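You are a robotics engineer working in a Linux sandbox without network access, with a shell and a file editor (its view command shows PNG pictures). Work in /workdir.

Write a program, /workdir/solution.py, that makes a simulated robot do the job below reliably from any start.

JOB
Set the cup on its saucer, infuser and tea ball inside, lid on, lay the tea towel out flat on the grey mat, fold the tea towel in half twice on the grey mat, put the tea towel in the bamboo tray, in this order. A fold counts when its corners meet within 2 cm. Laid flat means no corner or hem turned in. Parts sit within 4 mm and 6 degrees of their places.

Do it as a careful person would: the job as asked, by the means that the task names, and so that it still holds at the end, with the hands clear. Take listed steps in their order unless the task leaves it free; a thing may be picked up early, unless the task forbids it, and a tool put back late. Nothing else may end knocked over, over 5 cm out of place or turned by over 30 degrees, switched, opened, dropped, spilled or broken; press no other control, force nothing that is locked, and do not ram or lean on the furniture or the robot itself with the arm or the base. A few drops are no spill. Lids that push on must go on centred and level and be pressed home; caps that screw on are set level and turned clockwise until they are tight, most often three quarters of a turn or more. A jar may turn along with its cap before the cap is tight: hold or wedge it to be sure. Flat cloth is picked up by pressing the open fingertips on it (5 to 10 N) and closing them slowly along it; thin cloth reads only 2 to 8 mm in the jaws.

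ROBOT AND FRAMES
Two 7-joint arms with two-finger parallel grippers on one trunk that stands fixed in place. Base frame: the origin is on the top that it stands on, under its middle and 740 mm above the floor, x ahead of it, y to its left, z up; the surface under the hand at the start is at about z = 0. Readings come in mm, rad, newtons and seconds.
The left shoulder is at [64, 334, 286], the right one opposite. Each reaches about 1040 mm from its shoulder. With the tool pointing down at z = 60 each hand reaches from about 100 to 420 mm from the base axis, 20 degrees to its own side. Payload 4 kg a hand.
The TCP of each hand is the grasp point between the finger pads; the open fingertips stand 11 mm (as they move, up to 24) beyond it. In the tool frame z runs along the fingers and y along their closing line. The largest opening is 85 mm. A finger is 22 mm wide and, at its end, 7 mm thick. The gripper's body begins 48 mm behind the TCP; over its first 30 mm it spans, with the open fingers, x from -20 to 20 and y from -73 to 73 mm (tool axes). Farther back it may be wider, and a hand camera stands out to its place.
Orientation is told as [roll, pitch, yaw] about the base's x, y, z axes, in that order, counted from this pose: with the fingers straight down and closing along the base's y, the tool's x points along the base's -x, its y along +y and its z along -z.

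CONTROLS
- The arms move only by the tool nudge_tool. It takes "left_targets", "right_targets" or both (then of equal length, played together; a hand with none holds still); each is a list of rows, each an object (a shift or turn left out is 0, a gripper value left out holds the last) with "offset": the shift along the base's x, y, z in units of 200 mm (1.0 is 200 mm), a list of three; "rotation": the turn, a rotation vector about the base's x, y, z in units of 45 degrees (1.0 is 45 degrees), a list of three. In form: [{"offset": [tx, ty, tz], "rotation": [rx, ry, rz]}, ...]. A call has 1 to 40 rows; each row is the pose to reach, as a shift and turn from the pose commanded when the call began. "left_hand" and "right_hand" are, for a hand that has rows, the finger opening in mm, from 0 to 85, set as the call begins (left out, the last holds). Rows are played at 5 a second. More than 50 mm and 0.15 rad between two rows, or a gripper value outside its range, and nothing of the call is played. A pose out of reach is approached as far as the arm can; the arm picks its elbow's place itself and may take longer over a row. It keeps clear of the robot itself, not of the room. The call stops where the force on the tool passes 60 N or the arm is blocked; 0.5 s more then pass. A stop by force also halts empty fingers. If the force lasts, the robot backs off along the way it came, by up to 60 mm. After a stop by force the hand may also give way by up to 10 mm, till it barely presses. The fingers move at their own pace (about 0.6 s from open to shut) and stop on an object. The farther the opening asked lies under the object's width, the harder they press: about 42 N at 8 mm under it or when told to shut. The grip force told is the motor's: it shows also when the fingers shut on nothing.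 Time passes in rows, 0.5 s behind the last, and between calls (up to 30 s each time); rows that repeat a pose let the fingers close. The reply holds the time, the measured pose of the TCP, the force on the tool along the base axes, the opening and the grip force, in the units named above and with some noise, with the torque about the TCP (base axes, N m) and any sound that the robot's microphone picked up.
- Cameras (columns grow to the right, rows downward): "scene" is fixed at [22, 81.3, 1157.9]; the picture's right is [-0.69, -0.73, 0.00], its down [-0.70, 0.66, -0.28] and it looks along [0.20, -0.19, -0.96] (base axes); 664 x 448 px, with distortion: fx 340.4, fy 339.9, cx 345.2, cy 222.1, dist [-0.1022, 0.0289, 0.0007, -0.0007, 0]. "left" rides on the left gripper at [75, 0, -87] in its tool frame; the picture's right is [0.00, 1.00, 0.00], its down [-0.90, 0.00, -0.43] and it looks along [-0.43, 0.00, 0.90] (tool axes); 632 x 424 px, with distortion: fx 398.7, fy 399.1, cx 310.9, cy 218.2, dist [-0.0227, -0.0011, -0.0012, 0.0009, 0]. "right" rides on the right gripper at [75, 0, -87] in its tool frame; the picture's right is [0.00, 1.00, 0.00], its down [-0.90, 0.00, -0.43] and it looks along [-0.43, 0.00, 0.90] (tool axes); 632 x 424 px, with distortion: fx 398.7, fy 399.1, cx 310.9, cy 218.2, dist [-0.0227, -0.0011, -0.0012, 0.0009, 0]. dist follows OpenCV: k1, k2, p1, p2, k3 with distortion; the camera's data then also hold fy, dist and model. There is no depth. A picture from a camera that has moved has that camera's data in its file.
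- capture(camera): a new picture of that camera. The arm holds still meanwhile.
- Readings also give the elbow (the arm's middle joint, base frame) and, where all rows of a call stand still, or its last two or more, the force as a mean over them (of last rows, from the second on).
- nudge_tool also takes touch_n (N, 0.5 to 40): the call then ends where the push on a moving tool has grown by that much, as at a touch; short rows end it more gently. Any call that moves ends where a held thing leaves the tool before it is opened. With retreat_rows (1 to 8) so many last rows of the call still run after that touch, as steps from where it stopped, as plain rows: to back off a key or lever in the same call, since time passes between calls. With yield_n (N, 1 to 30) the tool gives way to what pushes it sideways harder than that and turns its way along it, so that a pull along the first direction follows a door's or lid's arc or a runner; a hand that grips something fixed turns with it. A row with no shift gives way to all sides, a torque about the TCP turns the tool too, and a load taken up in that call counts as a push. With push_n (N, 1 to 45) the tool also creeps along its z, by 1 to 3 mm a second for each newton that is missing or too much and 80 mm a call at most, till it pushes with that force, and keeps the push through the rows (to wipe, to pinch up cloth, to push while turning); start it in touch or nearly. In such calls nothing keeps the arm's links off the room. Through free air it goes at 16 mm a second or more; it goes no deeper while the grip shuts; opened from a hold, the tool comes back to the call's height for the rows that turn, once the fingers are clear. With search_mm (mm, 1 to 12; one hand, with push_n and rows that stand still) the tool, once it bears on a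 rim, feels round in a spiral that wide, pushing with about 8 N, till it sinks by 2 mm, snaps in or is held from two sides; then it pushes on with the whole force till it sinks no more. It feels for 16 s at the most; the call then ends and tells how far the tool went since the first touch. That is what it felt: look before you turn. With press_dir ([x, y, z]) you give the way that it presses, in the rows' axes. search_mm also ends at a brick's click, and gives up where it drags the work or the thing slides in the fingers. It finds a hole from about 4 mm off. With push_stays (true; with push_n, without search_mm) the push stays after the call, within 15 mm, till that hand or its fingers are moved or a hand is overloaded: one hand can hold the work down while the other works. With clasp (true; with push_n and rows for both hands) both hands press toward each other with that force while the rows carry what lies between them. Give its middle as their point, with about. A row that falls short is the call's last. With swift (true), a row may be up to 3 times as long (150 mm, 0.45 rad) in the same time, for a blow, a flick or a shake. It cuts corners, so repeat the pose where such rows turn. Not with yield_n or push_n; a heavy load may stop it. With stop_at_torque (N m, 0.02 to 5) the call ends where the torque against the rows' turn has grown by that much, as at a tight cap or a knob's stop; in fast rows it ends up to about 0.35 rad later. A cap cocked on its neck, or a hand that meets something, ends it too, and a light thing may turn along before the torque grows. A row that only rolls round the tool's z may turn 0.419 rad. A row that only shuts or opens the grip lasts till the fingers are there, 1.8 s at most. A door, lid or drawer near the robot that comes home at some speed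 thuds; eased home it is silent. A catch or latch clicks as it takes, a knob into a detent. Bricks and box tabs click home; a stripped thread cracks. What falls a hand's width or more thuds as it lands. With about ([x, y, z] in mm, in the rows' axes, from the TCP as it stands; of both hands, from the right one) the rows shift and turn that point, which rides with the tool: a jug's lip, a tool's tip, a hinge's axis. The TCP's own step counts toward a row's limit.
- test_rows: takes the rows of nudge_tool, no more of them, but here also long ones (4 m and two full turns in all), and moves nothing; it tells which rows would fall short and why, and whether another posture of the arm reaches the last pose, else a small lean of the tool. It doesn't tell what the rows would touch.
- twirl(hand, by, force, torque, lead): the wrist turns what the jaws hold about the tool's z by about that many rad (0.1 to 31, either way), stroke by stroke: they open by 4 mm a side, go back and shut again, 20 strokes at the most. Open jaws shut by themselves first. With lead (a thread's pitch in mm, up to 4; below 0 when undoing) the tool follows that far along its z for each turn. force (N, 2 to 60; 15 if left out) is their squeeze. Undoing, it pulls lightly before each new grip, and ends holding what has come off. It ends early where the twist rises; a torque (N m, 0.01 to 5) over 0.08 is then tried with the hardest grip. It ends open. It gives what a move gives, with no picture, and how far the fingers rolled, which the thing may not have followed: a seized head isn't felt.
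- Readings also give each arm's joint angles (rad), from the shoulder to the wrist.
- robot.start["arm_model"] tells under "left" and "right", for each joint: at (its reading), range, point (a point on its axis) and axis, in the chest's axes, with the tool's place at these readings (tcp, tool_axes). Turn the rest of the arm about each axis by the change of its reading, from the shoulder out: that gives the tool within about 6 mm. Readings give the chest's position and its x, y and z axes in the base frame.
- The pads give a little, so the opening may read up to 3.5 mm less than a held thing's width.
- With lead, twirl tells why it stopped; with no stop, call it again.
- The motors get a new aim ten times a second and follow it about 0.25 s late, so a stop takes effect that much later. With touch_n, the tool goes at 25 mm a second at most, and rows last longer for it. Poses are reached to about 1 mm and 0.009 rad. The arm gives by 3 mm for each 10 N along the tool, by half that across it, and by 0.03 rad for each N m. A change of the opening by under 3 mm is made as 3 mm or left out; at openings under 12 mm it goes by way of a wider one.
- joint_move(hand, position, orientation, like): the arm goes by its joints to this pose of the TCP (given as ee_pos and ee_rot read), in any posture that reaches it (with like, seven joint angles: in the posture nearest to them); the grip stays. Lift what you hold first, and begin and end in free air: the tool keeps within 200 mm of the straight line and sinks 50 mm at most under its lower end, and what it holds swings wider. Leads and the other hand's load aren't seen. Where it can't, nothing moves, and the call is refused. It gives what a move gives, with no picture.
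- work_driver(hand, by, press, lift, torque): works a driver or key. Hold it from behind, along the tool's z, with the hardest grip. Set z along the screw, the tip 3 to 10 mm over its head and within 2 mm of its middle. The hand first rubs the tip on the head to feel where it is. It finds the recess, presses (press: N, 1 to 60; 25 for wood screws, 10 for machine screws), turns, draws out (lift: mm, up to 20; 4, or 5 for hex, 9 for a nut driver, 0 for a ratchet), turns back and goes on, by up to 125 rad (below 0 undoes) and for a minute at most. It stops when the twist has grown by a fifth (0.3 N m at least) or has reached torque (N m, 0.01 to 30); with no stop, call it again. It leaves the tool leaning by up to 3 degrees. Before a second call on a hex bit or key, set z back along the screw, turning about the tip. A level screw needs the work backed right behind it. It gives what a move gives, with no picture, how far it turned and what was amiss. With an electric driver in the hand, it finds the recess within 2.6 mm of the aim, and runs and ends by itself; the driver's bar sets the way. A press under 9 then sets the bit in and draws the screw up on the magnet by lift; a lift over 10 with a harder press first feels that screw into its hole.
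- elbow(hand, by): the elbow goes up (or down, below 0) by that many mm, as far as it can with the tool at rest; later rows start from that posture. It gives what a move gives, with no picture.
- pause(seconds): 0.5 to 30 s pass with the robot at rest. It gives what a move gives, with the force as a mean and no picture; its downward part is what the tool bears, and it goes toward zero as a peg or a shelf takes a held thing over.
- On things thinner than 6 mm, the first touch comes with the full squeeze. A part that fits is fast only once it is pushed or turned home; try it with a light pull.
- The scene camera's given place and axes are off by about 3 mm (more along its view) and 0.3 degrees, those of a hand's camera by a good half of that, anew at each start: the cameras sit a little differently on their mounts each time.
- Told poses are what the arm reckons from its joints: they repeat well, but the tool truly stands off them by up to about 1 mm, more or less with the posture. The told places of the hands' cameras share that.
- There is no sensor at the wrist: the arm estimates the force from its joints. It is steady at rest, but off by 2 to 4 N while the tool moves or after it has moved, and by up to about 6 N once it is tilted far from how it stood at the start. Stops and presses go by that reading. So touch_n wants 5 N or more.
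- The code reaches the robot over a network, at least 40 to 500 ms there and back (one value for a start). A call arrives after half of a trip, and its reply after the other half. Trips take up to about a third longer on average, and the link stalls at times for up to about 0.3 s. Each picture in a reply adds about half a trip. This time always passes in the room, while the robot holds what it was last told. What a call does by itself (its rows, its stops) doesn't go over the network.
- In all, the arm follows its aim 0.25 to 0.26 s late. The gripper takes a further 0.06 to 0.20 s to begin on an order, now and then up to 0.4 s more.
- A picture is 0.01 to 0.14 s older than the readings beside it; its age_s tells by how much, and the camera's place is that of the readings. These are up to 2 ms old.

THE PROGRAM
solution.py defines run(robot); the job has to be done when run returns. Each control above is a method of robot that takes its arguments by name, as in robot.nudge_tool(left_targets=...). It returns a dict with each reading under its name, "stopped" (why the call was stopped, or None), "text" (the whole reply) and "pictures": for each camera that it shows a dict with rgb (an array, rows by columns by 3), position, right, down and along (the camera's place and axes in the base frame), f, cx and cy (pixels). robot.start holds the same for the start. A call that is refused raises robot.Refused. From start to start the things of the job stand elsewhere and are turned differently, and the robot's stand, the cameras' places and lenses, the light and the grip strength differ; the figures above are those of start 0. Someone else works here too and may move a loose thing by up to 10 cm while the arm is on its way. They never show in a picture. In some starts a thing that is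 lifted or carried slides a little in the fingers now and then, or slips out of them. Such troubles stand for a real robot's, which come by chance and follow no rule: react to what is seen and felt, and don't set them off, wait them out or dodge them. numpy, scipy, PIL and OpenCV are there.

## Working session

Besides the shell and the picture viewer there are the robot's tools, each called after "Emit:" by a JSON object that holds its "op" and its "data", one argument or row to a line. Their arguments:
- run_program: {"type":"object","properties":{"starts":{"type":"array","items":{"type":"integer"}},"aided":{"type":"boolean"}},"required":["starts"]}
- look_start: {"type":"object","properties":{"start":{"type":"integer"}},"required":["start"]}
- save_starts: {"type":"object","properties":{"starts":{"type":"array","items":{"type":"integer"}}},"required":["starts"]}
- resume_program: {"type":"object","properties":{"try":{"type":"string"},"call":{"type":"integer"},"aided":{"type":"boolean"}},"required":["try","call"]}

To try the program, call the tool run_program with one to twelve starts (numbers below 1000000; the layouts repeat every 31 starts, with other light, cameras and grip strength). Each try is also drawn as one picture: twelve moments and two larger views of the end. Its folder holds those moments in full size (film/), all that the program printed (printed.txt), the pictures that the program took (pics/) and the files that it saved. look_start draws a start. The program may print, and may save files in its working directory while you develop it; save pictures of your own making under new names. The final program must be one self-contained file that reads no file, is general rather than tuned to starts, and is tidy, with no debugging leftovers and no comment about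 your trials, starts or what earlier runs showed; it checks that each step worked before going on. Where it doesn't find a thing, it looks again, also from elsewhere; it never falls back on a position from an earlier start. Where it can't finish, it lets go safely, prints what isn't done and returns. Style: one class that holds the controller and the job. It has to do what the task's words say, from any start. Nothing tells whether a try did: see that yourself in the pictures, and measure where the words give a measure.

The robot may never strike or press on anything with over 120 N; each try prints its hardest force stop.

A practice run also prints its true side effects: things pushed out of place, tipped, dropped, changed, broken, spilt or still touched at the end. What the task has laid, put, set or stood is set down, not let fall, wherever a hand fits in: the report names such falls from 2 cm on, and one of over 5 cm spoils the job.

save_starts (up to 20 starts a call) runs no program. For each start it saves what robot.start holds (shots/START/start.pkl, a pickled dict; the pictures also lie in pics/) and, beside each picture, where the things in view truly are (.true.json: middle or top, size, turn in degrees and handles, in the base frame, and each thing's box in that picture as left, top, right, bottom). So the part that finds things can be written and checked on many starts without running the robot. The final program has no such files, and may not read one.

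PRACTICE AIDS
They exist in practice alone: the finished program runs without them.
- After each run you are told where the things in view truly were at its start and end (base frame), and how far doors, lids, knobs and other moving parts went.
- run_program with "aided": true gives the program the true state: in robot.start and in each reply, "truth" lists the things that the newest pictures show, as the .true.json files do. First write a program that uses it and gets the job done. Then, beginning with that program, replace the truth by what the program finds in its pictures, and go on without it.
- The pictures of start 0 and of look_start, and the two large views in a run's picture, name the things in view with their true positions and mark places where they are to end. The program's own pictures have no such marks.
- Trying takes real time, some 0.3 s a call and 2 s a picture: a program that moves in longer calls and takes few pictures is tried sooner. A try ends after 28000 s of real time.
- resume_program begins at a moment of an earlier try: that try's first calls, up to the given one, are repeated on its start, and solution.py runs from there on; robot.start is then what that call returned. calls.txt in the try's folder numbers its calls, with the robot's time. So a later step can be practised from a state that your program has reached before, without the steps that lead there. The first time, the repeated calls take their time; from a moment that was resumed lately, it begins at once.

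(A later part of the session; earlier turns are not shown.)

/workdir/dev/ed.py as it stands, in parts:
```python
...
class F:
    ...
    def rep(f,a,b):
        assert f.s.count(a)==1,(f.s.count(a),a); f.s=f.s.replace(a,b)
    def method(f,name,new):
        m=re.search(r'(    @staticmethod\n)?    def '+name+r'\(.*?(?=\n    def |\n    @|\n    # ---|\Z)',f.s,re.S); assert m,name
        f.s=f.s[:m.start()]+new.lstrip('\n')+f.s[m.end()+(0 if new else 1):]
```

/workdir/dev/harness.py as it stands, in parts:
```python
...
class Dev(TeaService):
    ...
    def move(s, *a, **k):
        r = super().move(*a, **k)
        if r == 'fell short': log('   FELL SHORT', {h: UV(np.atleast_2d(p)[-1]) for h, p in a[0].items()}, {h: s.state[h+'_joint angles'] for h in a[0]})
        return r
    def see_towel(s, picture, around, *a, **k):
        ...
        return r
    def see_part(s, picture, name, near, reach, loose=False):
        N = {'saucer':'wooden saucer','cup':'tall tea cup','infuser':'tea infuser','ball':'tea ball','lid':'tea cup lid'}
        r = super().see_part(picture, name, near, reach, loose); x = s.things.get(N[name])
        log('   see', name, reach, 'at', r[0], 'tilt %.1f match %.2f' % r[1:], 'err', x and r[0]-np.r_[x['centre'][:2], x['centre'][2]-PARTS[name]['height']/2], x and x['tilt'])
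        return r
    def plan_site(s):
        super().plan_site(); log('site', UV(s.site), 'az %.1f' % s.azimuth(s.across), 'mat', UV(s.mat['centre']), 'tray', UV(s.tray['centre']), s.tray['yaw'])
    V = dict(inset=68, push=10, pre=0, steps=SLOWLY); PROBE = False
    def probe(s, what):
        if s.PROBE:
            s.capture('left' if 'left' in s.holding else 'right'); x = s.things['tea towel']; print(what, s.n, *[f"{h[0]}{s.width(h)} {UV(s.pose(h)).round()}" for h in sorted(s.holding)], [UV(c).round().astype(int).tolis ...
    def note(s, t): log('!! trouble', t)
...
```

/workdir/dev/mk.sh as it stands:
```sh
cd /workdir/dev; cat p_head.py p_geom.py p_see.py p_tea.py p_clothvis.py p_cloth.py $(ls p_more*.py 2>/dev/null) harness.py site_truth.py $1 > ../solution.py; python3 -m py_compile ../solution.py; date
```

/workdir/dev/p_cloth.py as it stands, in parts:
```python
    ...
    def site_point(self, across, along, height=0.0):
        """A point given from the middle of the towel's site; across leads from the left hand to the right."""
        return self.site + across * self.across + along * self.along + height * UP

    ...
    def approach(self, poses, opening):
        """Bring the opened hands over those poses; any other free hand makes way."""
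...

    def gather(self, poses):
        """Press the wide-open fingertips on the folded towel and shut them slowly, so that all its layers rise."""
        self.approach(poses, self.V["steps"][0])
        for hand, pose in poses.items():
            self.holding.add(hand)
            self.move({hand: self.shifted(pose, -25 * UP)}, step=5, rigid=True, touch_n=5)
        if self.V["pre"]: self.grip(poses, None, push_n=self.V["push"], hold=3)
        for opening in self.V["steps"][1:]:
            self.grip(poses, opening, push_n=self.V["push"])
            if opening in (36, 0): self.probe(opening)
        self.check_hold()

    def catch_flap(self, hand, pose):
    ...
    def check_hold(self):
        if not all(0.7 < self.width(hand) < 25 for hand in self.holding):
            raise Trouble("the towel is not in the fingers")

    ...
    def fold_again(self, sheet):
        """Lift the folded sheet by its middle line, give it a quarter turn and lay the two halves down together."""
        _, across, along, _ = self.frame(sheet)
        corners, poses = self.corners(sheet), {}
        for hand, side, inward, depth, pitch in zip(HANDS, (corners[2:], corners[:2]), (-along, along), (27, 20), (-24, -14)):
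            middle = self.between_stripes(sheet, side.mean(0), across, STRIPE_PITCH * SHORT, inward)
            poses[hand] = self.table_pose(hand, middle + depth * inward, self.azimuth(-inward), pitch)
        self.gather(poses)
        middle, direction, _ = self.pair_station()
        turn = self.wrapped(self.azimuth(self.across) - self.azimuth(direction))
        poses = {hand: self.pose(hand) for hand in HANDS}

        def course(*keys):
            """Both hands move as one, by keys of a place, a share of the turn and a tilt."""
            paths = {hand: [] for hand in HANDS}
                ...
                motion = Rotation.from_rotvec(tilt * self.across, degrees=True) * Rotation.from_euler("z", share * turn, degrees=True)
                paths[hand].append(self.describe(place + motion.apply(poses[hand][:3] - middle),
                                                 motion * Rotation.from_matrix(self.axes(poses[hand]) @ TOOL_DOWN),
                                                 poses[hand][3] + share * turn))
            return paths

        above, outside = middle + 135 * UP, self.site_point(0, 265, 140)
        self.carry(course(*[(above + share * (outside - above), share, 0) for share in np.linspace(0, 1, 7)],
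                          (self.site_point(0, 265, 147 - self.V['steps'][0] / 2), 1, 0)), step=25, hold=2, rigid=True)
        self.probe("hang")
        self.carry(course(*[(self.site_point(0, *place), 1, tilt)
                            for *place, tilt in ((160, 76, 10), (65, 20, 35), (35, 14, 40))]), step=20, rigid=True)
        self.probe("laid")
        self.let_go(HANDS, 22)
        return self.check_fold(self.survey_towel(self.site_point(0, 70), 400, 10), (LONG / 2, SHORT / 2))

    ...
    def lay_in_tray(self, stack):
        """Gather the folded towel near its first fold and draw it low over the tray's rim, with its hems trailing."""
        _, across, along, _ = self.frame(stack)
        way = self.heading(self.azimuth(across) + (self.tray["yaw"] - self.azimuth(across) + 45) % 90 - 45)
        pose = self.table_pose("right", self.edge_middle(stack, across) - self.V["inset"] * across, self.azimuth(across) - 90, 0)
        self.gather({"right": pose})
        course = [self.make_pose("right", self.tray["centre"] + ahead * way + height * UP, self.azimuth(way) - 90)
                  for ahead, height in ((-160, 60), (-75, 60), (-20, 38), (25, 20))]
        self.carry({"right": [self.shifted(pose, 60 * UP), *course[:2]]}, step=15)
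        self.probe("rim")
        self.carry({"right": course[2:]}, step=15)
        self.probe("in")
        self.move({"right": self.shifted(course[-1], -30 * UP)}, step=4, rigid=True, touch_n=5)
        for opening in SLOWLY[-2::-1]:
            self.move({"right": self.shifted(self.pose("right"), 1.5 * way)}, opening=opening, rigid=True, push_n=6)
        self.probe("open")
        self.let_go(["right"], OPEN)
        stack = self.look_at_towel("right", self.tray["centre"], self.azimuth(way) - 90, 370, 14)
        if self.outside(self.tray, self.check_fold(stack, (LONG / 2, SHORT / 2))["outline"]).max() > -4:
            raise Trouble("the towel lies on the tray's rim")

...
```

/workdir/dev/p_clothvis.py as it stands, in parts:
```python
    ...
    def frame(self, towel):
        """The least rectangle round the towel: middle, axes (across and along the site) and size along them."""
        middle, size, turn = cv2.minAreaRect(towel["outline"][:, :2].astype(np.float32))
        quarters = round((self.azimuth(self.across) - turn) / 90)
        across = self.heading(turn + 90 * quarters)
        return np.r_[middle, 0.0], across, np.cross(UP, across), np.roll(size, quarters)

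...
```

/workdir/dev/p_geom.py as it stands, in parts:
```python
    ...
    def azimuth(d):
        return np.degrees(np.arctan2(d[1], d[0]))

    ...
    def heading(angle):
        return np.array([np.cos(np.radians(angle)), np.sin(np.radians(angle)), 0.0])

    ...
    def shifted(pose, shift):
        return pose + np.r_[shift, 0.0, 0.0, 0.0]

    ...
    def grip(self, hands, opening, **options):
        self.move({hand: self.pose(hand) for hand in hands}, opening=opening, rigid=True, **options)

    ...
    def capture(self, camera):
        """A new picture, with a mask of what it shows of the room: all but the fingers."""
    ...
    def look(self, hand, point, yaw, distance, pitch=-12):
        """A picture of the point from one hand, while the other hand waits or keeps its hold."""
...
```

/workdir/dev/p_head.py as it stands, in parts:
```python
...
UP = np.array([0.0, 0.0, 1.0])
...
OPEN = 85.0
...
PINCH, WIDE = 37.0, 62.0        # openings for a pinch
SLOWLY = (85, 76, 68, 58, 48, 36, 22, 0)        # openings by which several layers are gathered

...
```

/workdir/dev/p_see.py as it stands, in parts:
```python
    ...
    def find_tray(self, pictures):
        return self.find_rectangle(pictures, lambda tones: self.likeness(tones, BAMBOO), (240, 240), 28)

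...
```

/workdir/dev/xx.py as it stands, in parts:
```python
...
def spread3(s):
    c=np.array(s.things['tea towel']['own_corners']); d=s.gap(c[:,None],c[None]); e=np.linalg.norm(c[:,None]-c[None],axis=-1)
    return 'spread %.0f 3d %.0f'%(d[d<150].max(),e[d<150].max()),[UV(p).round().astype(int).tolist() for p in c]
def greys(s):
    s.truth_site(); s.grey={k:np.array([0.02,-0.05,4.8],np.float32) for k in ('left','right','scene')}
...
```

```bash
cd /workdir/dev; cat p_geom.py
```

```text
    # ------------------------------------------------------------------ geometry

    @staticmethod
    def azimuth(d):
        return np.degrees(np.arctan2(d[1], d[0]))

    @staticmethod
    def heading(angle):
        return np.array([np.cos(np.radians(angle)), np.sin(np.radians(angle)), 0.0])

    @staticmethod
    def wrapped(angle):
        return (angle + 180) % 360 - 180

    @staticmethod
    def unit(d):
        return d / max(np.linalg.norm(d), 1e-9)

    @staticmethod
    def cross(a, b):
        return a[..., 0] * b[..., 1] - a[..., 1] * b[..., 0]

    @staticmethod
    def gap(a, b):
        """Distance seen from above."""
        return np.hypot(a[..., 0] - b[..., 0], a[..., 1] - b[..., 1])

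    @staticmethod
    def axes(pose):
        """The tool's axes, as columns."""
        turn = Rotation.from_euler("z", pose[3], degrees=True)
        lean = Rotation.from_rotvec([pose[5], -pose[4], 0.0], degrees=True)
        return (turn * lean).as_matrix() @ TOOL_DOWN

    @staticmethod
    def fingers(pose):
        """The direction in which the fingers point, for one pose or many."""
        yaw, pitch, roll = np.radians(pose[..., 3]), np.radians(pose[..., 4]), np.radians(pose[..., 5])
        lean = np.hypot(pitch, roll)
        k = np.sinc(lean / np.pi)
        return np.stack([k * (pitch * np.cos(yaw) - roll * np.sin(yaw)),
                         k * (pitch * np.sin(yaw) + roll * np.cos(yaw)), -np.cos(lean)], -1)

    def bearing(self, hand, point):
        return self.azimuth(point[:3] - self.shoulder[hand])

    def twist(self, hand, pose):
        """Yaw counted from the arm's own direction; the wrist has its stops at 0 and 360."""
        return pose[3] - self.bearing(hand, pose)

    def make_pose(self, hand, point, yaw, pitch=0.0, roll=0.0):
        bearing = self.bearing(hand, point)
        return np.array([*point[:3], bearing + (yaw - bearing) % 360, pitch, roll])

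    def in_reach(self, hand, pose):
        """Whether elbow and wrist stay inside their ranges, for one pose or many."""
        along = self.fingers(pose)
        wrist = pose[..., :3] - WRIST * along - self.shoulder[hand]
        span, out = np.linalg.norm(wrist, axis=-1), np.hypot(wrist[..., 0], wrist[..., 1])
        bend = np.arccos(np.clip((FOREARM ** 2 + span ** 2 - UPPER_ARM ** 2) / (2 * FOREARM * span), -1, 1))
        slope = np.arctan2(wrist[..., 2], out) - bend
        outward = (wrist[..., :2] * along[..., :2]).sum(-1) / out
        straightness = outward * np.cos(slope) + along[..., 2] * np.sin(slope)
        return (span > 266) & (span < 710) & (straightness > np.cos(np.radians(108)))

    def eased(self, hand, pose):
        """The pose, turned and leaned as little as it takes to bring it into reach."""
        pose = pose.copy()
        pose[3] = self.bearing(hand, pose) + np.clip(self.twist(hand, pose), 22, 338)
        outward = self.heading(-self.twist(hand, pose))[:2]
        leans = np.arange(0, 80, 0.5)
        tries = np.tile(pose, (2 * len(leans), 1))
        tries[:, 4:] += np.stack([leans, -leans], 1).reshape(-1, 1) * outward
        return tries[np.argmax(self.in_reach(hand, tries))]

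    @staticmethod
    def shifted(pose, shift):
        return pose + np.r_[shift, 0.0, 0.0, 0.0]

    # -------------------------------------------------------------------- motion

    def command(self, name, **arguments):
        reply = getattr(self.robot, name)(**arguments)
        if "left_ee_pos" in reply:
            self.state = reply
        return reply

    def describe(self, tip, turn, rough):
        """The pose for a place and a rotation from the tool's zero, with the yaw that is nearest to a rough one."""
        x, y, z, w = turn.as_quat()
        yaw = 2 * np.degrees(np.arctan2(z, w))
        lean = (Rotation.from_euler("z", -yaw, degrees=True) * turn).as_rotvec(degrees=True)
        return np.r_[tip, rough + self.wrapped(yaw - rough), -lean[1], lean[0]]

    def pose(self, hand):
        turn = Rotation.from_euler("xyz", self.state[hand + "_ee_rot"])
        tip = np.array(self.state[hand + "_ee_pos"]) - TIP * turn.apply(UP)
        wound = np.degrees(self.state[hand + "_joint angles"][6]) * (1 if hand == "right" else -1)
        return self.describe(tip, turn, self.bearing(hand, tip) + 180 + wound)

    def width(self, hand):
        return self.state[hand + "_gripper_width"]

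    def rows_through(self, paths, step, rigid):
        """Poses, one for each row and hand, that lead through the given waypoints in step."""
        rows = {hand: [self.pose(hand)] for hand in paths}
        for leg in range(max(len(path) for path in paths.values())):
            ends = {hand: path[min(leg, len(path) - 1)] for hand, path in paths.items()}
            if not rigid:
                ends = {hand: self.eased(hand, end) for hand, end in ends.items()}
            count = 1
            while True:
                pieces, worst = {}, 0.0
                for hand, end in ends.items():
                    piece = list(np.linspace(rows[hand][-1], end, count + 1))
                    if not rigid:
                        piece[1:-1] = [self.eased(hand, pose) for pose in piece[1:-1]]
                    change = np.diff(piece, axis=0)
                    tcp = np.array(piece)[:, :3] - TIP * self.fingers(np.array(piece))
                    turn = np.hypot(np.abs(change[:, 3]), np.linalg.norm(change[:, 4:], axis=1))
                    worst = max(worst, np.linalg.norm(np.diff(tcp, axis=0), axis=1).max() / step, turn.max() / 7.8)
                    pieces[hand] = piece[1:]
                if worst <= 1:
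                    break
                if count > 150:
                    raise Trouble("no smooth way for the arm")
                count = max(count + 1, int(count * min(worst, 8)))
            for hand, piece in pieces.items():
                rows[hand] += piece
        return rows

    def move(self, paths, step=47.0, opening=None, hold=0, rigid=False, **options):
        """Lead each hand through its waypoints. Returns why the move was stopped, if it was.

        Unless rigid is set, a hand may lean a little to keep within reach.
        """
        paths = {hand: list(np.atleast_2d(path)) for hand, path in paths.items()}
        rows = {hand: poses + poses[-1:] * hold for hand, poses in self.rows_through(paths, step, rigid).items()}
        for first in range(0, max(len(poses) for poses in rows.values()) - 1, 40):
            arguments, goals = dict(options), {}
            for hand, poses in rows.items():
                frames = [self.axes(pose) for pose in poses[first:first + 41]]
                tcps = [pose[:3] - TIP * frame[:, 2] for pose, frame in zip(poses[first:], frames)]
                arguments[hand + "_targets"] = [
                    {"offset": ((tcp - tcps[0]) / 200).tolist(),
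                     "rotation": (Rotation.from_matrix(frame @ frames[0].T).as_rotvec(degrees=True) / 45).tolist()}
                    for tcp, frame in zip(tcps[1:], frames[1:])]
                goals[hand] = poses[first + len(frames) - 1]
                if opening is not None:
                    arguments[hand + "_hand"] = float(opening)
            stopped = self.command("nudge_tool", **arguments)["stopped"]
            if stopped:
                return stopped
            if "push_n" not in options and any(
                    np.linalg.norm(self.pose(hand)[:3] - goal[:3]) > 12 for hand, goal in goals.items()):
                return "fell short"
        return None

    def go(self, paths, **options):
        """A move that has to arrive."""
        stopped = self.move(paths, **options)
        if stopped:
            raise Trouble(stopped)

    def grip(self, hands, opening, **options):
        self.move({hand: self.pose(hand) for hand in hands}, opening=opening, rigid=True, **options)

    def raised(self, hand, height):
        """The hand's present pose, but at least that high."""
        pose = self.pose(hand)
        pose[2] = max(pose[2], height)
        return pose

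    def straighten(self, hand):
        """Bring a wandering elbow back above the line from shoulder to wrist."""
        joints = self.state[hand + "_joint angles"]
        if abs(joints[2]) < 0.7:
            return
        pose, mirror = self.pose(hand), 1 if hand == "right" else -1
        like = [mirror * np.radians(self.bearing(hand, pose)), 0.45, 0.0, 1.35, 0.0, 1.35,
                mirror * np.radians(self.twist(hand, pose) - 180)]
        try:
            self.command("joint_move", hand=hand, position=self.state[hand + "_ee_pos"],
                         orientation=self.state[hand + "_ee_rot"], like=like)
        except self.robot.Refused:
            self.command("elbow", hand=hand, by=200)

    # ------------------------------------------------------------- keeping clear

    def hand_shape(self, pose, opening):
        """Centres and radii of balls that cover the fingers, the camera and the wrist."""
        half = opening / 2
        paired = ((0, half + 3, -12, 12), (0, half + 8, -34, 14), (0, half / 2 + 34, -64, 21),
                  (0, 42, -98, 30), (78, 30, -115, 28))
        balls = np.array([[x, side * y, z, radius] for x, y, z, radius in paired for side in (1, -1)]
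                         + [[0, 0, -back, 48] for back in (160, 220, 280, WRIST)])
        return pose[:3] + balls[:, :3] @ self.axes(pose).T, balls[:, 3]

    def outside(self, thing, points):
        """How far points lie outside a thing's footprint, a rectangle with rounded corners."""
        offset = points - thing["centre"]
        local = np.stack([offset @ self.heading(thing["yaw"] + turn) for turn in (0, 90)], -1)
        excess = np.abs(local) - thing["half"] + thing["rounding"]
        return np.linalg.norm(np.maximum(excess, 0), axis=-1) + np.minimum(excess.max(-1), 0) - thing["rounding"]

    def clearance(self, pose, opening, things):
        """The least distance between a hand and any of the things; of the bamboo tray only the rim counts."""
        centres, radii = self.hand_shape(pose, opening)
        room = []
        for thing in things:
            beside = self.outside(thing, centres)
            beside = np.maximum(beside, -beside - 8 if thing is self.tray else 0)
            room.append(np.hypot(np.maximum(beside, 0), np.maximum(centres[:, 2] - thing["top"], 0)) - radii)
        return np.min(room)

    def between_hands(self, poses, opening):
        (first, radii), (second, others) = (self.hand_shape(pose, opening) for pose in poses)
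        return (np.linalg.norm(first[:, None] - second, axis=-1) - radii[:, None] - others).min()

    def cleared(self, hand, pose, opening):
        """The pose, leaned as little as it takes to keep the hand off the things around."""
        for lean in range(0, 36, 7):
            tries = [pose + np.r_[0, 0, 0, 0, lean * self.heading(way)[:2]] for way in range(0, 360, 45)]
            room = [self.clearance(one, opening, self.obstacles()) if self.in_reach(hand, one) else -1 for one in tries]
            if max(room) > 3:
                return tries[np.argmax(room)]
        return pose

    @staticmethod
    def block(centre, yaw, half, rounding, top):
        return {"centre": np.r_[centre[:2], 0.0], "yaw": yaw, "half": np.array(half), "rounding": rounding, "top": top}

    def post(self, centre, radius, top):
        return self.block(centre, 0.0, radius, radius, top)

    def obstacles(self, but=None):
        """What the hands have to keep off, as far as it has been seen."""
        parts = [self.post(foot, PARTS[name]["radius"], foot[2] + PARTS[name]["height"])
                 for name, foot in self.feet.items() if name != but]
        return self.fixtures + parts + [tray for tray in (self.tea_tray, self.tray) if tray]

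    def rest_pose(self, hand):
        """Where a hand waits, out of the other's way and sight."""
        return self.make_pose(hand, REST[hand], self.bearing(hand, REST[hand]) + 180)

    def way_up(self, hand):
        """A pose above the hand's present one; the left hand also draws away from the right arm's base."""
        away = self.pose(hand)[:3] - self.shoulder["right"]
        room = max(0, 220 - np.hypot(*away[:2])) if hand == "left" else 0
        return self.shifted(self.raised(hand, 160), room * self.unit(away * [1, 1, 0]))

    def retire(self, hand):
        return [self.way_up(hand), self.rest_pose(hand)]

    # ------------------------------------------------------------------- cameras

    def capture(self, camera):
        """A new picture, with a mask of what it shows of the room: all but the fingers."""
        picture = dict(self.command("capture", camera=camera)["pictures"][camera])
        picture["seen"] = np.pad(np.ones(np.array(picture["rgb"].shape[:2]) - 4, np.float32), 2)
        if camera in HANDS:
            pose, inner = self.pose(camera), self.width(camera) / 2 - 1
            tips = -13 * (self.width(camera) / OPEN) ** 3 + 2
            finger = np.array([[x, y, z] for x in (-13, 13)
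                               for y, z in ((inner, tips), (inner + 11, tips), (inner, -65), (inner + 55, -65))])
            for side in (1, -1):
                outline = self.project(picture, pose[:3] + (finger * [1, side, 1]) @ self.axes(pose).T)
                cv2.fillConvexPoly(picture["seen"], cv2.convexHull(outline.astype(np.int32)), 0)
        red, green, blue = cv2.split(np.log(cv2.GaussianBlur(picture["rgb"].astype(np.float32), (0, 0), 0.7) + 8))
        picture["tones"] = cv2.merge([red - green, blue - green, green])
        if camera not in self.grey:
            tones, seen, _ = self.top_view(picture, "tones", WORK, 180, 3)
            self.grey[camera] = np.median(tones[seen], 0)
        picture["grey"] = self.grey[camera]
        picture["tones"] -= picture["grey"]
        return picture

    @staticmethod
    def project(picture, points):
        """Pixel places of points of the base frame."""
        ray = points - picture["position"]
        depth = np.maximum(ray @ picture["along"], 1e-3)
        x = np.clip(ray @ picture["right"] / depth, -1.5, 1.5)
        y = np.clip(ray @ picture["down"] / depth, -1.5, 1.5)
        k1, k2, p1, p2, k3 = picture.get("dist", np.zeros(5))
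        r2 = x * x + y * y
        radial = 1 + r2 * (k1 + r2 * (k2 + r2 * k3))
        column = picture["f"] * (x * radial + 2 * p1 * x * y + p2 * (r2 + 2 * x * x)) + picture["cx"]
        row = picture.get("fy", picture["f"]) * (y * radial + p1 * (r2 + 2 * y * y) + 2 * p2 * x * y) + picture["cy"]
        return np.stack([column, row], -1)

    @staticmethod
    def sample(image, places):
        places = places.astype(np.float32)
        return cv2.remap(image, places[..., 0], places[..., 1], cv2.INTER_LINEAR)

    def top_view(self, picture, layer, centre, half, scale=1.0):
        """The level plane through centre, as seen from above, and which part of it the picture shows.

        Returns the image, the mask and the place of the image's first pixel; columns run along x
        and rows along y, scale mm each.
        """
        origin = np.asarray(centre, float) - [half, half, 0]
        count = int(2 * half / scale)
        x, y = np.meshgrid(*[np.arange(0, count + 4, 4) * scale] * 2)
        coarse = self.project(picture, origin + np.stack([x, y, 0 * x], -1)).astype(np.float32)
        pixels = self.sample(coarse, np.stack(np.meshgrid(*[np.arange(count) / 4] * 2), -1))
        return self.sample(picture[layer], pixels), self.sample(picture["seen"], pixels) > 0.5, origin

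    def view_pose(self, hand, point, yaw, distance, pitch):
        """A pose from which the point shows in the middle of the picture's unhidden part."""
        pose = self.make_pose(hand, point, yaw, pitch)
        sight = self.unit(CAMERA_AXIS + [0.06, 0.0, 0.03])
        for _ in range(8):
            pose[:3] = point - self.axes(pose) @ (CAMERA_PLACE + distance * sight)
            pose = self.eased(hand, pose)
        return pose

    def look(self, hand, point, yaw, distance, pitch=-12):
        """A picture of the point from one hand, while the other hand waits or keeps its hold."""
        goals = {hand: self.view_pose(hand, point, yaw, distance, pitch)}
        if OTHER[hand] not in self.holding:
            goals[OTHER[hand]] = self.rest_pose(OTHER[hand])
        if min(self.pose(free)[2] for free in goals) < 150:
            self.move({free: self.way_up(free) for free in goals})
        self.move(goals, opening=OPEN)
        return self.capture(hand)
```

```bash
cd /workdir/dev; cat p_see.py p_tea.py p_clothvis.py; cat xlib2.py xg.py brief.py ed.py
```

```text
    # --------------------------------------------------------------- seeing things

    def likeness(self, tones, hue):
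        """How well tones fit a hue, however deep or pale it shows, from 0 to 1."""
        depth = np.hypot(*hue)
        if depth == 0:
            return np.exp(-(tones[..., :2] ** 2).sum(-1) / 0.11 ** 2)
        along, aside = tones[..., :2] @ hue / depth, self.cross(tones, np.array(hue)) / depth
        return np.clip(2 * along / depth - 0.3, 0, 1) * np.exp(-(aside / 0.11) ** 2)

    def find_rectangle(self, pictures, likeness, size, top):
        """The block of that size whose border best fits a likeness of tones, or None."""
        scale, band, votes = 2.5, 12, 0.0
        for picture in pictures:
            tones, seen, origin = self.top_view(picture, "tones", WORK + top * UP, 720, scale)
            votes = votes + seen * (likeness(tones) - 0.5)
        votes = np.clip(votes, -0.5, 0.5).astype(np.float32)
        reach = int((np.hypot(*size) / 2 + band) / scale)
        x, y = np.meshgrid(*[np.arange(-reach, reach + 1) * scale] * 2)

        def match(yaw):
            beyond = self.outside(self.block([0, 0], yaw, np.array(size) / 2, 14, top), np.stack([x, y, 0 * x], -1))
            kernel = -np.clip(beyond / scale, -1, 1) * (np.abs(beyond) < band)
            _, score, _, place = cv2.minMaxLoc(cv2.filter2D(votes, -1, 2 * kernel / np.abs(kernel).sum(),
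                                                            borderType=cv2.BORDER_CONSTANT))
            return score, yaw, place

        yaw = max(map(match, range(0, 90 if size[0] == size[1] else 180, 5)))[1]
        score, yaw, place = max(map(match, yaw + np.arange(-3, 3.1, 0.5)))
        return self.block(origin[:2] + scale * np.array(place), yaw, np.array(size) / 2, 14, top) if score > 0.3 else None

    def find_tray(self, pictures):
        return self.find_rectangle(pictures, lambda tones: self.likeness(tones, BAMBOO), (240, 240), 28)

    def outline_match(self, picture, part, places, blur):
        """How well a part's outlines show in the picture, for each place [x, y, z of its top, tilt].

        The tilt, in radians, is about the picture's right; blur is how far off an edge may be, in mm.
        """
        ways = np.array([self.heading(angle) for angle in np.arange(0, 360, 7.5)])
        middle, points, normals = places[:, :3].mean(0), [], []
        for radius, height, rounding in part["edges"]:
            ring = radius * ways + (height - part["height"]) * UP
            normal = np.cross(np.cross(UP, ways), picture["position"] - middle - ring)
            normal /= np.linalg.norm(normal, axis=1, keepdims=True)
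            points.append(ring + rounding * normal)
            normals.append(np.sign(rounding) * normal)
        points, normals = np.concatenate(points), np.concatenate(normals)
        points = places[:, None, :3] + points + places[:, 3, None, None] * np.cross(picture["right"], points)
        inner, outer = (self.sample(picture["tones"], self.project(picture, points + side * blur * normals))
                        for side in (-1, 1))
        step = (inner - outer) @ np.r_[2 * self.unit(np.array(part["hue"])), part["bright"]]
        seen = self.sample(picture["seen"], self.project(picture, points))
        return (seen * self.likeness(inner, part["hue"]) * np.tanh(np.maximum(step, 0) / 0.4)).mean(1)

    def see_part(self, picture, name, near, reach, loose=False):
        """Where a part of the tea set shows within reach of a place of its foot: (foot, tilt, match).

        Only a loose part, one in the fingers, may be tilted.
        """
        part = PARTS[name]
        x, y = (axis.ravel() for axis in np.meshgrid(*[np.arange(-reach, reach + 1, 2 + reach / 150)] * 2))
        places = np.r_[near + part["height"] * UP, 0] + np.c_[x, y, 0 * x, 0 * x]
        chunks = np.array_split(places, 1 + len(places) // 2000)
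        best = places[np.argmax(np.concatenate([self.outline_match(picture, part, chunk, 2.2) for chunk in chunks]))]
        ray = best[:3] - picture["position"]
        pixel = np.linalg.norm(ray) / picture["f"]
        places = best + self.random.normal(size=(500, 4)) * [1.5, 1.5, 1.5, 0.04 * loose]
        places[:, :3] += self.random.normal(size=(500, 1)) * 4 * self.unit(ray)
        for blur in np.geomspace(2.0, 1.2 * pixel, 9):
            match = self.outline_match(picture, part, places, blur)
            elite = places[np.argsort(match)[-50:]]
            best = elite.mean(0)
            places = best + self.random.normal(size=(300, 50)) @ (elite - best) * 1.15 / np.sqrt(50)
        turned = np.cross(picture["right"], UP) * best[3]
        return best[:3] - part["height"] * (UP + turned), np.degrees(best[3]), match.max()

    def on_stack(self, name):
        return name in self.feet and self.feet[name][2] > TRAY_FLOOR

    def spot_part(self, picture, name, near, reach, least):
        """The foot of a standing part, if it shows at least that well. A part on the stack keeps its height."""
        foot, _, match = self.see_part(picture, name, near, reach)
        if match < least:
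            return None
        floor = near[2] if self.on_stack(name) else TRAY_FLOOR * (self.outside(self.tea_tray, foot) < 0)
        ray = foot + PARTS[name]["edges"][0][1] * UP - picture["position"]
        return foot + ray * (floor - foot[2]) / ray[2]

    # ---------------------------------------------------------- finding the things

    def survey_table(self):
        """Look over the table, from other places if need be, for the mat and the two trays."""
        pictures = []
        for shift in ELSEWHERE:
            pictures += [self.look(hand, point + shift, *view) for hand, point, *view in VIEWS]
            self.mat = self.find_rectangle(pictures, lambda tones: self.likeness(tones, GREY), (860, 540), 0)
            self.tea_tray = self.find_rectangle(pictures, lambda tones: np.clip(-0.6 - 2 * tones[..., 2], 0, 1), (200, 200), 14)
            self.tray = self.find_tray(pictures)
            if self.mat and self.tea_tray and self.tray:
                return
        raise Trouble("the mat and the trays are not all to be seen")

    def find_parts(self):
        """Find the saucer and the parts that are not on it yet, looking round the tea tray for as long as one is missing."""
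        missing = [name for name in PARTS if not self.on_stack(name)]
        for shift in (*ELSEWHERE, [200, -200, 0]):
            middle = self.tea_tray["centre"] + [-40, -70, 0] + shift
            picture = self.look("left", middle, 165, 440)
            for name in missing[:]:
                least = 0.2 if name == "saucer" else 0.4
                foot = self.spot_part(picture, name, middle + TRAY_FLOOR * UP, 270, least)
                if foot is not None:
                    self.note_place(name, foot)
                    missing.remove(name)
            if not missing:
                return
        raise Trouble(f"the {missing[0]} is not to be seen standing")

    def note_place(self, name, foot):
        """Keep where a part stands; the saucer and what is stacked on it move together."""
        stack = ["saucer", *filter(self.on_stack, ORDER)]
        if name in stack and name in self.feet:
            shift = (foot - self.feet[name]) * [1, 1, 0]
            self.feet.update({other: self.feet[other] + shift for other in stack})
        else:
            self.feet[name] = foot

    def plan_site(self):
        """Choose where the towel is to lie: at the mat's far edge, midway between the tea set and the bamboo tray."""
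        self.across = self.heading(self.mat["yaw"])
        self.across *= np.sign(self.across @ (self.tray["centre"] - self.tea_tray["centre"]))
        self.along = np.cross(UP, self.across)
        far = self.mat["centre"] + (self.mat["half"][1] - LONG / 2 - 16) * self.along
        x, y = np.meshgrid(*[np.linspace(-1, 1, 25)] * 2)
        cloth = far + np.c_[x.ravel(), y.ravel()] * [SHORT / 2, LONG / 2] @ [self.across, self.along]
        shift = max(range(-200, 201, 4), key=lambda shift: min(
            self.outside(thing, cloth + shift * self.across).min() for thing in self.obstacles()))
        self.site = far + shift * self.across

    # ------------------------------------------------------------------ the tea set

    def grasp_pose(self, name):
        """The left hand's pose on a part, as upright as reach allows and clear of all else there and at the saucer."""
        part, others, choices = PARTS[name], self.obstacles(name), []
        height, width = part["grip"]
        for yaw, pitch in product(range(120, 226, 15), range(10, 31, 2)):
            lift = (height + 11 * np.sin(np.radians(pitch))) * UP
            poses = [self.make_pose("left", foot + lift, yaw, pitch) for foot in (self.feet[name], self.seat(name))]
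            room = min(self.clearance(poses[0], width + 20, [thing for thing in others if thing is not self.tea_tray]),
                       self.clearance(poses[1], width + 20, self.fixtures), 12)
            if all(self.in_reach("left", pose) and self.twist("left", pose) < 320 for pose in poses):
                choices.append((pitch + abs(yaw - 165) / 10 - 2 * room, poses[0]))
        if not choices:
            raise Trouble(f"the {name} is out of reach")
        return min(choices, key=lambda choice: choice[0])[1]

    def seat(self, name):
        """Where a part's foot belongs."""
        base, height, _ = PARTS[name]["seat"]
        return self.feet[base] + height * UP

    def way_over(self, goal, name, hang):
        """Waypoints that keep the left hand, and a part whose foot hangs that far under it, low but clear."""
        start, others = self.pose("left"), self.obstacles(name)
        path = np.linspace(start, goal, 3 + int(self.gap(start, goal) / 25))
        berth = min(150, *np.hypot(*path[[0, -1], :2].T))
        path[:, :2] *= np.maximum(berth / np.hypot(*path[:, :2].T), 1)[:, None]
        for pose in path:
            under = [thing["top"] for thing in others[len(self.fixtures):]
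                     if self.outside(thing, pose[:3]) < PARTS[name]["radius"] + 55]
            pose[2] = max(under, default=0) + hang + 12
        path[-1] = goal
        path[:-1, 2] = np.maximum(path[:-1, 2], path[1:, 2])
        return [self.raised("left", path[0, 2]), *path[1:]]

    def pick_up(self, name):
        """Grip a part, after a last look from just above it. Returns its foot's place from the fingertips."""
        part = PARTS[name]
        height, width = part["grip"]
        for _ in range(4):
            grasp, expected = self.grasp_pose(name), self.feet[name]
            hover = self.shifted(grasp, (part["height"] + 28 - height) * UP)
            travel = max(145, hover[2]) * UP
            self.go({"left": [self.raised("left", travel[2]), self.shifted(hover, travel - hover[2] * UP), hover]},
                    opening=width + 20)
            foot = self.spot_part(self.capture("left"), name, expected, 30, 0.25)
            if foot is None:
                del self.feet[name]
                self.find_parts()
                continue
            self.feet[name] = foot
            if self.gap(foot, expected) > 10:
                continue
            grasp, hover = (self.shifted(pose, foot - expected) for pose in (grasp, hover))
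            self.go({"left": self.shifted(hover, -15 * UP)}, rigid=True)
            self.move({"left": grasp}, step=8, rigid=True, touch_n=6)
            if self.pose("left")[2] < grasp[2] + 3:
                self.grip(["left"], 0, hold=1)
                if abs(self.width("left") - width) < 4.5:
                    self.holding.add("left")
                    return foot - self.pose("left")[:3]
            self.release(name)
        raise Trouble(f"the {name} cannot be gripped")

    def release(self, name):
        self.grip(["left"], PARTS[name]["grip"][1] + 18)
        self.holding.discard("left")
        self.move({"left": self.shifted(self.pose("left"), 45 * UP)})

    def line_up(self, name, offset):
        """See the held part and its base in one picture; returns the hand's pose that seats it, and the new offset."""
        base, height, _ = PARTS[name]["seat"]
        if abs(self.width("left") - PARTS[name]["grip"][1]) > 5:
            raise Trouble(f"the {name} slipped out")
        picture, pose = self.capture("left"), self.pose("left")
        target, _, match = self.see_part(picture, base, self.feet[base], 25)
        if match < 0.1:
            raise Trouble(f"the {base} is not where it was")
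        foot, tilt, match = self.see_part(picture, name, pose[:3] + offset, 10, name in ("cup", "infuser"))
        if match < 0.12:
            raise Trouble(f"the {name} sits badly in the fingers")
        self.note_place(base, np.r_[target[:2], self.feet[base][2]])
        offset = Rotation.from_rotvec(-tilt * picture["right"], degrees=True).apply(foot - pose[:3])
        return np.r_[target + height * UP - offset, pose[3], pose[4] + tilt, pose[5]], offset

    def set_down(self, name, offset):
        """Carry the held part over its base and lower it until it is felt to sit."""
        base, height, slack = PARTS[name]["seat"]
        rise = PARTS[base]["height"] - height
        seated = np.r_[self.seat(name) - offset, self.pose("left")[3:]]
        self.go({"left": self.way_over(self.shifted(seated, (rise + 26) * UP), name, -offset[2])}, step=28, rigid=True)
        for _ in range(3):
            seated, offset = self.line_up(name, offset)
            aim = self.shifted(seated, 0.8 * self.heading(seated[3]))
            self.go({"left": [self.shifted(aim, (rise + above) * UP) for above in (20, 7)]}, step=15, rigid=True)
            if slack is None:
                # The fingers do not fit into the infuser: they stop at its rim.
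                self.move({"left": self.shifted(aim, (rise - PARTS[name]["grip"][0]) * UP)}, step=4, rigid=True, touch_n=5)
                return self.release(name)
            self.move({"left": self.shifted(aim, -5 * UP)}, step=4, rigid=True, touch_n=5)
            if self.pose("left")[2] < seated[2] + slack:
                return self.release(name)
            self.go({"left": self.shifted(self.pose("left"), (seated[2] + rise + 26 - self.pose("left")[2]) * UP)},
                    step=10, rigid=True)
        raise Trouble(f"the {name} does not go onto the {base}")

    def put_back(self, name, offset):
        """Stand a part that is still in the fingers where it was picked up."""
        if self.width("left") > PARTS[name]["grip"][1] - 8:
            back = np.r_[self.feet[name] - offset, self.pose("left")[3:]]
            self.move({"left": self.way_over(self.shifted(back, 20 * UP), name, -offset[2])}, step=28)
            self.move({"left": self.shifted(back, -6 * UP)}, step=4, touch_n=5)
        self.release(name)

    def check_stack(self):
        """Look from above at the stack, and strike off the parts at its top that are not in their places.

        One that stands there askew is taken up from there again; one that is gone is looked for.
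        """
        picture = self.look("left", self.feet["saucer"] * [1, 1, 0] + 70 * UP, 165, 240)
        saucer = self.spot_part(picture, "saucer", self.feet["saucer"], 110, 0.15)
        if saucer is not None:
            self.note_place("saucer", saucer)
        while self.stacked:
            name = self.stacked[-1]
            seat, play = self.seat(name), 15 if name == "ball" else 3.5
            foot, _, match = self.see_part(picture, name, seat, 25)
            if match > (0.5 if name == "lid" else 0.25) and abs(foot[2] - seat[2]) < play + 7:
                ray = foot + PARTS[name]["edges"][0][1] * UP - picture["position"]
                self.feet[name] = foot + ray * (seat[2] - foot[2]) / ray[2]
                if self.gap(foot, seat) > play:
                    self.note(f"the {self.stacked.pop()} sits askew")
                break
            self.note(f"the {self.stacked.pop()} is not in its place")
            del self.feet[name]
        if saucer is None or len(self.feet) < len(PARTS):
            self.find_parts()

    def assemble(self):
        """Stack the parts in their order; one that does not go in is put back and gripped anew."""
        self.find_parts()
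        for _ in range(3 * len(ORDER)):
            name = ORDER[len(self.stacked)]
            offset = self.pick_up(name)
            try:
                self.set_down(name, offset)
                self.feet[name] = self.seat(name)
                self.stacked.append(name)
            except Trouble as trouble:
                self.note(trouble)
                self.put_back(name, offset)
            self.check_stack()
            if len(self.stacked) == len(ORDER):
                return
        raise Trouble(f"the {ORDER[len(self.stacked)]} does not stay in its place")

    # ---------------------------------------------------------- seeing the towel

    def see_towel(self, picture, around, height=2.0):
        """Outline and corners of the towel in a picture, or None."""
        image, seen, origin = self.top_view(picture, "rgb", [around[0], around[1], height], 400)
        image = cv2.GaussianBlur(image.astype(np.float32), (0, 0), 0.8)
        hue = (np.log((image[..., 2] + 10) / (image[..., 0] + 10)) - picture["grey"] @ [-1, 1, 0]) * seen
        if (hue > 0.5).sum() < 400:
            return None
        blue = np.clip((hue - np.median(hue[hue > 0.5]) + 0.5) / 0.4, 0, 1) * seen
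        mask = cv2.morphologyEx((blue > 0.35).astype(np.uint8), cv2.MORPH_OPEN, np.ones((3, 3)))
        mask = cv2.morphologyEx(mask, cv2.MORPH_CLOSE, cv2.getStructuringElement(cv2.MORPH_ELLIPSE, (15, 15)))
        ring = max(cv2.findContours(mask, cv2.RETR_EXTERNAL, cv2.CHAIN_APPROX_NONE)[0], key=cv2.contourArea)
        area = cv2.contourArea(ring, True)
        if abs(area) < 600:
            return None
        ring = ring[::int(np.sign(area)), 0].astype(float)
        ring = np.r_[ring, ring[:1]]
        walked = np.r_[0, np.cumsum(np.linalg.norm(np.diff(ring, axis=0), axis=1))]
        ring = np.stack([np.interp(np.arange(walked[-1]), walked, ring[:, k]) for k in (0, 1)], 1)
        clear = self.sample(cv2.erode(seen.astype(np.uint8), np.ones((9, 9))), ring[None])[0] > 0
        towel = {"outline": np.c_[ring + origin[:2], np.zeros(len(ring))], "area": abs(area), "whole": clear.all(),
                 "blue": blue, "origin": origin}
        towel["centre"] = towel["outline"].mean(0)
        towel["tips"] = [self.describe_tip(towel, index) for index in self.tip_indices(towel["outline"]) if clear[index]]
        return towel

    def frame(self, towel):
        """The least rectangle round the towel: middle, axes (across and along the site) and size along them."""
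        middle, size, turn = cv2.minAreaRect(towel["outline"][:, :2].astype(np.float32))
        quarters = round((self.azimuth(self.across) - turn) / 90)
        across = self.heading(turn + 90 * quarters)
        return np.r_[middle, 0.0], across, np.cross(UP, across), np.roll(size, quarters)

    def corners(self, towel):
        """Where the middle parts of the towel's four sides would meet, anticlockwise from the near left."""
        middle, across, along, size = self.frame(towel)
        points = np.stack([(towel["outline"] - middle) @ axis for axis in (across, along)], 1)
        lines = []
        for axis, side in ((0, -1), (1, -1), (0, 1), (1, 1)):
            part = points[(side * points[:, axis] > 0) & (np.abs(points[:, 1 - axis]) < 0.36 * size[1 - axis])]
            slope, offset = np.polyfit(part[:, 1 - axis], part[:, axis], 1)
            lines.append([*np.roll([1, -slope], axis), -offset])
        meets = np.cross(lines, np.roll(lines, -1, 0))
        return middle + meets[:, :2] / meets[:, 2:] @ [across, along]

    def between_stripes(self, towel, point, along, pitch, inward):
        """The place midway between two stripes that is nearest to a point of the towel's border."""
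        steps = np.linspace(-1, 1, 80, endpoint=False) * pitch
        places = point - towel["origin"] + steps[:, None, None] * along + np.arange(5, 18)[:, None] * inward
        wave = self.sample(towel["blue"], places).mean(1) @ np.exp(2j * np.pi * steps / pitch)
        return point + np.angle(wave) / (2 * np.pi) * pitch * along

    def tip_indices(self, outline):
        """Where an anticlockwise outline, one point a mm, comes to a point."""
        ahead, behind = np.roll(outline, -20, 0) - outline, np.roll(outline, 20, 0) - outline
        angle = np.degrees(np.arctan2(self.cross(ahead, behind), (ahead * behind).sum(1))) % 360
        sharpest = np.min([np.roll(angle, k) for k in range(-10, 11)], 0)
        return np.flatnonzero((angle < 145) & (angle == sharpest))

    def describe_tip(self, towel, index):
        """A point of the outline, with a score for how well the stripes there fit a corner of the towel.

        "odds" are the log odds that it is a corner, from that score, its sharpness and how far it stands out.
        """
        outline = towel["outline"]
        sides = [self.unit(outline[(index + 20 * way) % len(outline)] - outline[index]) for way in (1, -1)]
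        tip = {"index": index, "point": outline[index], "sides": sides, "score": 0.0}
        bluntness = max(np.degrees(np.arccos(sides[0] @ sides[1])) - 92, 0)
        a, b = np.meshgrid(np.arange(2.0, 46), np.arange(2.0, 42))
        stripes = np.maximum(np.clip(4.0 - np.abs(a + 0.5 - STRIPE * LONG), 0, 2),
                             np.clip(3.6 - np.abs(b + 0.5 - STRIPE * SHORT), 0, 2))
        for span in (22, 42):
            hems = []
            for way in (1, -1):
                points = outline[(index + way * np.arange(4, span)) % len(outline)]
                middle = points.mean(0)
                along = np.linalg.svd(points - middle, full_matrices=False)[2][0]
                hems.append((middle, along * np.sign(along @ (middle - outline[index])),
                             np.abs(self.cross(points - middle, along)).max()))
            (first, ahead, bow), (second, behind, other_bow) = hems
            if self.cross(ahead, behind) < 0.88 or max(bow, other_bow) > 2.5:
                continue
            point = first + ahead * self.cross(second - first, behind) / self.cross(ahead, behind)
            if self.gap(point, outline[index]) > 6:
                continue
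            for long, short in ((ahead, behind), (behind, ahead)):
                places = point - towel["origin"] + a[..., None] * long + b[..., None] * short
                white = 1 - self.sample(towel["blue"], places)
                score = np.corrcoef(white.ravel(), stripes.ravel())[0, 1] if white.std() > 0.01 else 0.0
                if score > tip["score"]:
                    tip.update(point=point, sides=[ahead, behind], score=score)
        tip["odds"] = (8 * max(tip["score"] - 0.45, 0) - 0.05 * bluntness
                       + 0.009 * self.gap(tip["point"], towel["centre"]) - 1)
        return tip
def cs(s):
    s.capture('scene'); x=s.things['tea towel']; return [UV(c).round().astype(int).tolist() for c in x['own_corners']],x['lies_open'],x['top_z']
def variant(options):
    f='/workdir/dev/counter'; n=int(open(f).read()); open(f,'w').write(str(n+1)); v=options[n%len(options)]; print('variant',v); return v
def close(s,hand,p,yaw,d=260,pitch=-10):
    o=OTHER[hand]
    s.move({o:s.retire(o)})
    s.move({hand:[s.raised(hand,120),s.view_pose(hand,p,yaw,d,pitch)]},opening=85); s.capture(hand)

def spread3(s):
    c=np.array(s.things['tea towel']['own_corners']); d=s.gap(c[:,None],c[None]); e=np.linalg.norm(c[:,None]-c[None],axis=-1)
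    return 'spread %.0f 3d %.0f'%(d[d<150].max(),e[d<150].max()),[UV(p).round().astype(int).tolist() for p in c]
def greys(s):
    s.truth_site(); s.grey={k:np.array([0.02,-0.05,4.8],np.float32) for k in ('left','right','scene')}
def experiment(s):
    greys(s); s.V=dict(s.V,**variant([dict(push=22,pre=1),dict(push=10,steps=(66,58,48,36,22,0)),dict(push=5,steps=(85,78,72,66,60,54,48,42,36,30,24,18,0))])); s.PROBE=True
    t=s.see_towel(s.capture('left'),s.site_point(0,85),6)
    t=s.fold_again(t); print(s.n,spread3(s),s.frame(t)[3])
import sys,glob,re
for d in sorted(glob.glob(f'/workdir/runs/{sys.argv[1]}*'),key=lambda d:int(d.split('start')[-1])):
    out=[]
    go=False
    for l in open(d+'/log.txt'):
        l=l.rstrip(); go|=l.startswith('site')
        m=re.match(r'#(\d+) cap (left|right) \[\[.*\]\] ([\d.]+)',l)
        if m:
            if go: out.append(f'#{m[1]}:{float(m[3])*100:.0f}')
        elif l.startswith('>> '):
            w=l.split(); k={'drag_by_corner':'DRAG','lay_by_diagonal':'diag','smooth_out':'smooth','fold_once':'FOLD1','fold_again':'FOLD2','lay_in_tray':'TRAY','search_towel':'search'}.get(w[1])
            if w[1]=='lay_by_hem': k=('S' if float(w[2])<300 else 'L')+w[2][:3]
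            if w[1]=='take_open_hem': k='far' if w[2]=='1' else 'near'
            if w[1]=='catch_flap': k='catch'+w[2][0].upper()
            if w[1]=='variant': k='('+w[2]+')'
            if w[1]=='lay_for_next_corner': k=('D' if float(w[2])>360 else 'L')+w[2][:3]
            if k: out.append(k)
        elif l.startswith('!!'): out.append(l.replace('trouble ','')[:60])
        elif 'FELL SHORT' in l: out.append('SHORT!')
        elif 'leant' in l or 'passed' in l or 'blocked' in l: out.append('HIT!'+l.split()[0])
        elif 'FLAT? True' in l: out.append('OK')
        elif '   TRUE' in l: out.append('spread='+l.split()[3])
        elif l.startswith(('real','DONE','Traceback')): out.append(l[:12])
    print(d.split('start')[-1]+':',' '.join(out))
import re
class F:
    def __init__(f,n): f.n=n; f.s=open(n).read()
    def __enter__(f): return f
    def __exit__(f,t,*a):
        if t is None: open(f.n,'w').write(f.s)
    def rep(f,a,b):
        assert f.s.count(a)==1,(f.s.count(a),a); f.s=f.s.replace(a,b)
    def method(f,name,new):
        m=re.search(r'(    @staticmethod\n)?    def '+name+r'\(.*?(?=\n    def |\n    @|\n    # ---|\Z)',f.s,re.S); assert m,name
        f.s=f.s[:m.start()]+new.lstrip('\n')+f.s[m.end()+(0 if new else 1):]
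```

```bash
cd /workdir/dev; mkdir -p old/120; cp p_*.py harness.py old/120/
cat > e.py <<'E'
from ed import F
with F('p_head.py') as f:
    f.rep("SLOWLY = (85, 76, 68, 58, 48, 36, 22, 0)        # openings by which several layers are gathered","SLOWLY = (78, 72, 66, 60, 54, 48, 42, 36, 30, 24, 18, 0)        # openings by which several layers are gathered")
with F('p_cloth.py') as f:
    f.method('gather','''
    def gather(self, poses):
        """Press the wide-open fingertips on the folded towel and shut them slowly, so that all its layers rise."""
        self.approach(poses, OPEN)
        for hand, pose in poses.items():
            self.holding.add(hand)
            self.move({hand: self.shifted(pose, -25 * UP)}, step=5, rigid=True, touch_n=5)
        for opening in SLOWLY:
            self.grip(poses, opening, push_n=self.V["push"])
        self.probe("shut")
        self.check_hold()
''')
    f.rep("middle + depth * inward, self.azimuth(-inward), pitch)","middle + depth * inward + self.V['shift'] * across, self.azimuth(-inward), pitch)")
    f.rep("147 - self.V['steps'][0] / 2","105")
    f.rep("""        way = self.heading(self.azimuth(across) + (self.tray""","""        self.tray = self.find_tray([self.look("right", self.tray["centre"], self.azimuth(across) - 90, 480)]) or self.tray
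        way = self.heading(self.azimuth(across) + (self.tray""")
    f.rep("for opening in SLOWLY[-2::-1]:","for opening in (22, 36, 48, 58, 68, 76, OPEN):")
with F('harness.py') as f:
    f.rep("V = dict(inset=68, push=10, pre=0, steps=SLOWLY)","V = dict(inset=68, push=5, shift=4)")
E
python3 e.py; grep -n "find_tray(\[self.look" old/109/p_cloth.py
cat > xg.py <<'E'
def experiment(s):
    greys(s); s.PROBE=True
    t=s.see_towel(s.capture('left'),s.site_point(0,85),6)
    t=s.fold_again(t); print(s.n,spread3(s),s.frame(t)[3])
    try: s.lay_in_tray(t)
    except Trouble as e: print(e)
    print(s.n,spread3(s))
E
cat xlib2.py xg.py > xx.py; bash mk.sh xx.py
```

```text
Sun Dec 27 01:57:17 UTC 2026
```

Emit:
{"op": "resume_program", "data": {
  "try": "061_start1",
  "call": 71,
  "aided": true
}}

```text
start 1: the program ran to its end; ended at 231 s after 28 calls; force stops 0; side effects: none; picture: runs/120_start1/film.png
truly, at the start (base frame, mm): wooden saucer middle [117.0, -133.0, 8.0], turned -60.0 degrees; tall tea cup middle [160.0, 39.0, 39.0], turned 42.0 degrees; tea infuser middle [99.0, 108.0, 29.0], turned 42.0 degrees; tea ball middle [170.0, 171.0, 16.0], turned 42.0 degrees; tea cup lid middle [231.0, 103.0, 19.0], turned 42.0 degrees; tea towel middle [531.0, -667.0, 18.0], its own corners [[549.0, -780.0, 1.0], [497.0, -696.0, 3.0], [507.0, -511.0, 1.0], [498.0, -713.0, 6.0]], 20% lying open; grey mat top [300.0, -223.0, 0.0], turned 135.0 degrees; towel basket top [629.0, -344.0, 4.0], turned 134.0 degrees; bamboo tray middle [629.0, -344.0, 14.0], turned 134.0 degrees
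truly, at the end (base frame, mm): wooden saucer middle [117.0, -133.0, 8.0], turned -60.0 degrees; tall tea cup middle [160.0, 39.0, 39.0], turned 42.0 degrees; tea infuser middle [99.0, 108.0, 29.0], turned 42.0 degrees; tea ball middle [170.0, 171.0, 16.0], turned 42.0 degrees; tea towel middle [437.0, -136.0, 7.0], its own corners [[409.0, -27.0, 7.0], [403.0, -33.0, 5.0], [488.0, -38.0, 1.0], [501.0, -46.0, 6.0]], 29% lying open; grey mat top [300.0, -223.0, 0.0], turned 135.0 degrees; towel basket top [629.0, -344.0, 4.0], turned 134.0 degrees; bamboo tray middle [629.0, -344.0, 14.0], turned 134.0 degrees; black tray middle [164.0, 103.0, 7.0], turned 132.0 degrees
shut 19 l11.2 [400. 264.   6.] r4.0 [402. 130.   5.] [[288, 289, 2], [508, 282, 1], [512, 280, 1], [290, 288, 1]]
hang 21 l2.9 [327. 394. 101.] r4.0 [463. 392. 101.] [[311, 383, -10], [313, 392, -4], [372, 387, -51], [383, 385, -60]]
laid 23 l3.2 [329. 163.  15.] r4.0 [464. 164.  13.] [[308, 270, 6], [310, 262, 5], [372, 318, 1], [387, 322, 6]]
EXC ^^^^^^^^^^^^^^^^^^^^^^^^^^^^^^^^^^^^^^^^
  File "solution.py", line 1358, in check_fold
    return super().check_fold(t, w)
           ~~~~~~~~~~~~~~~~~~^^^^^^
  File "solution.py", line 1179, in check_fold
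    raise Trouble("the fold came out crooked")
<run_path>.Trouble: the fold came out crooked
```

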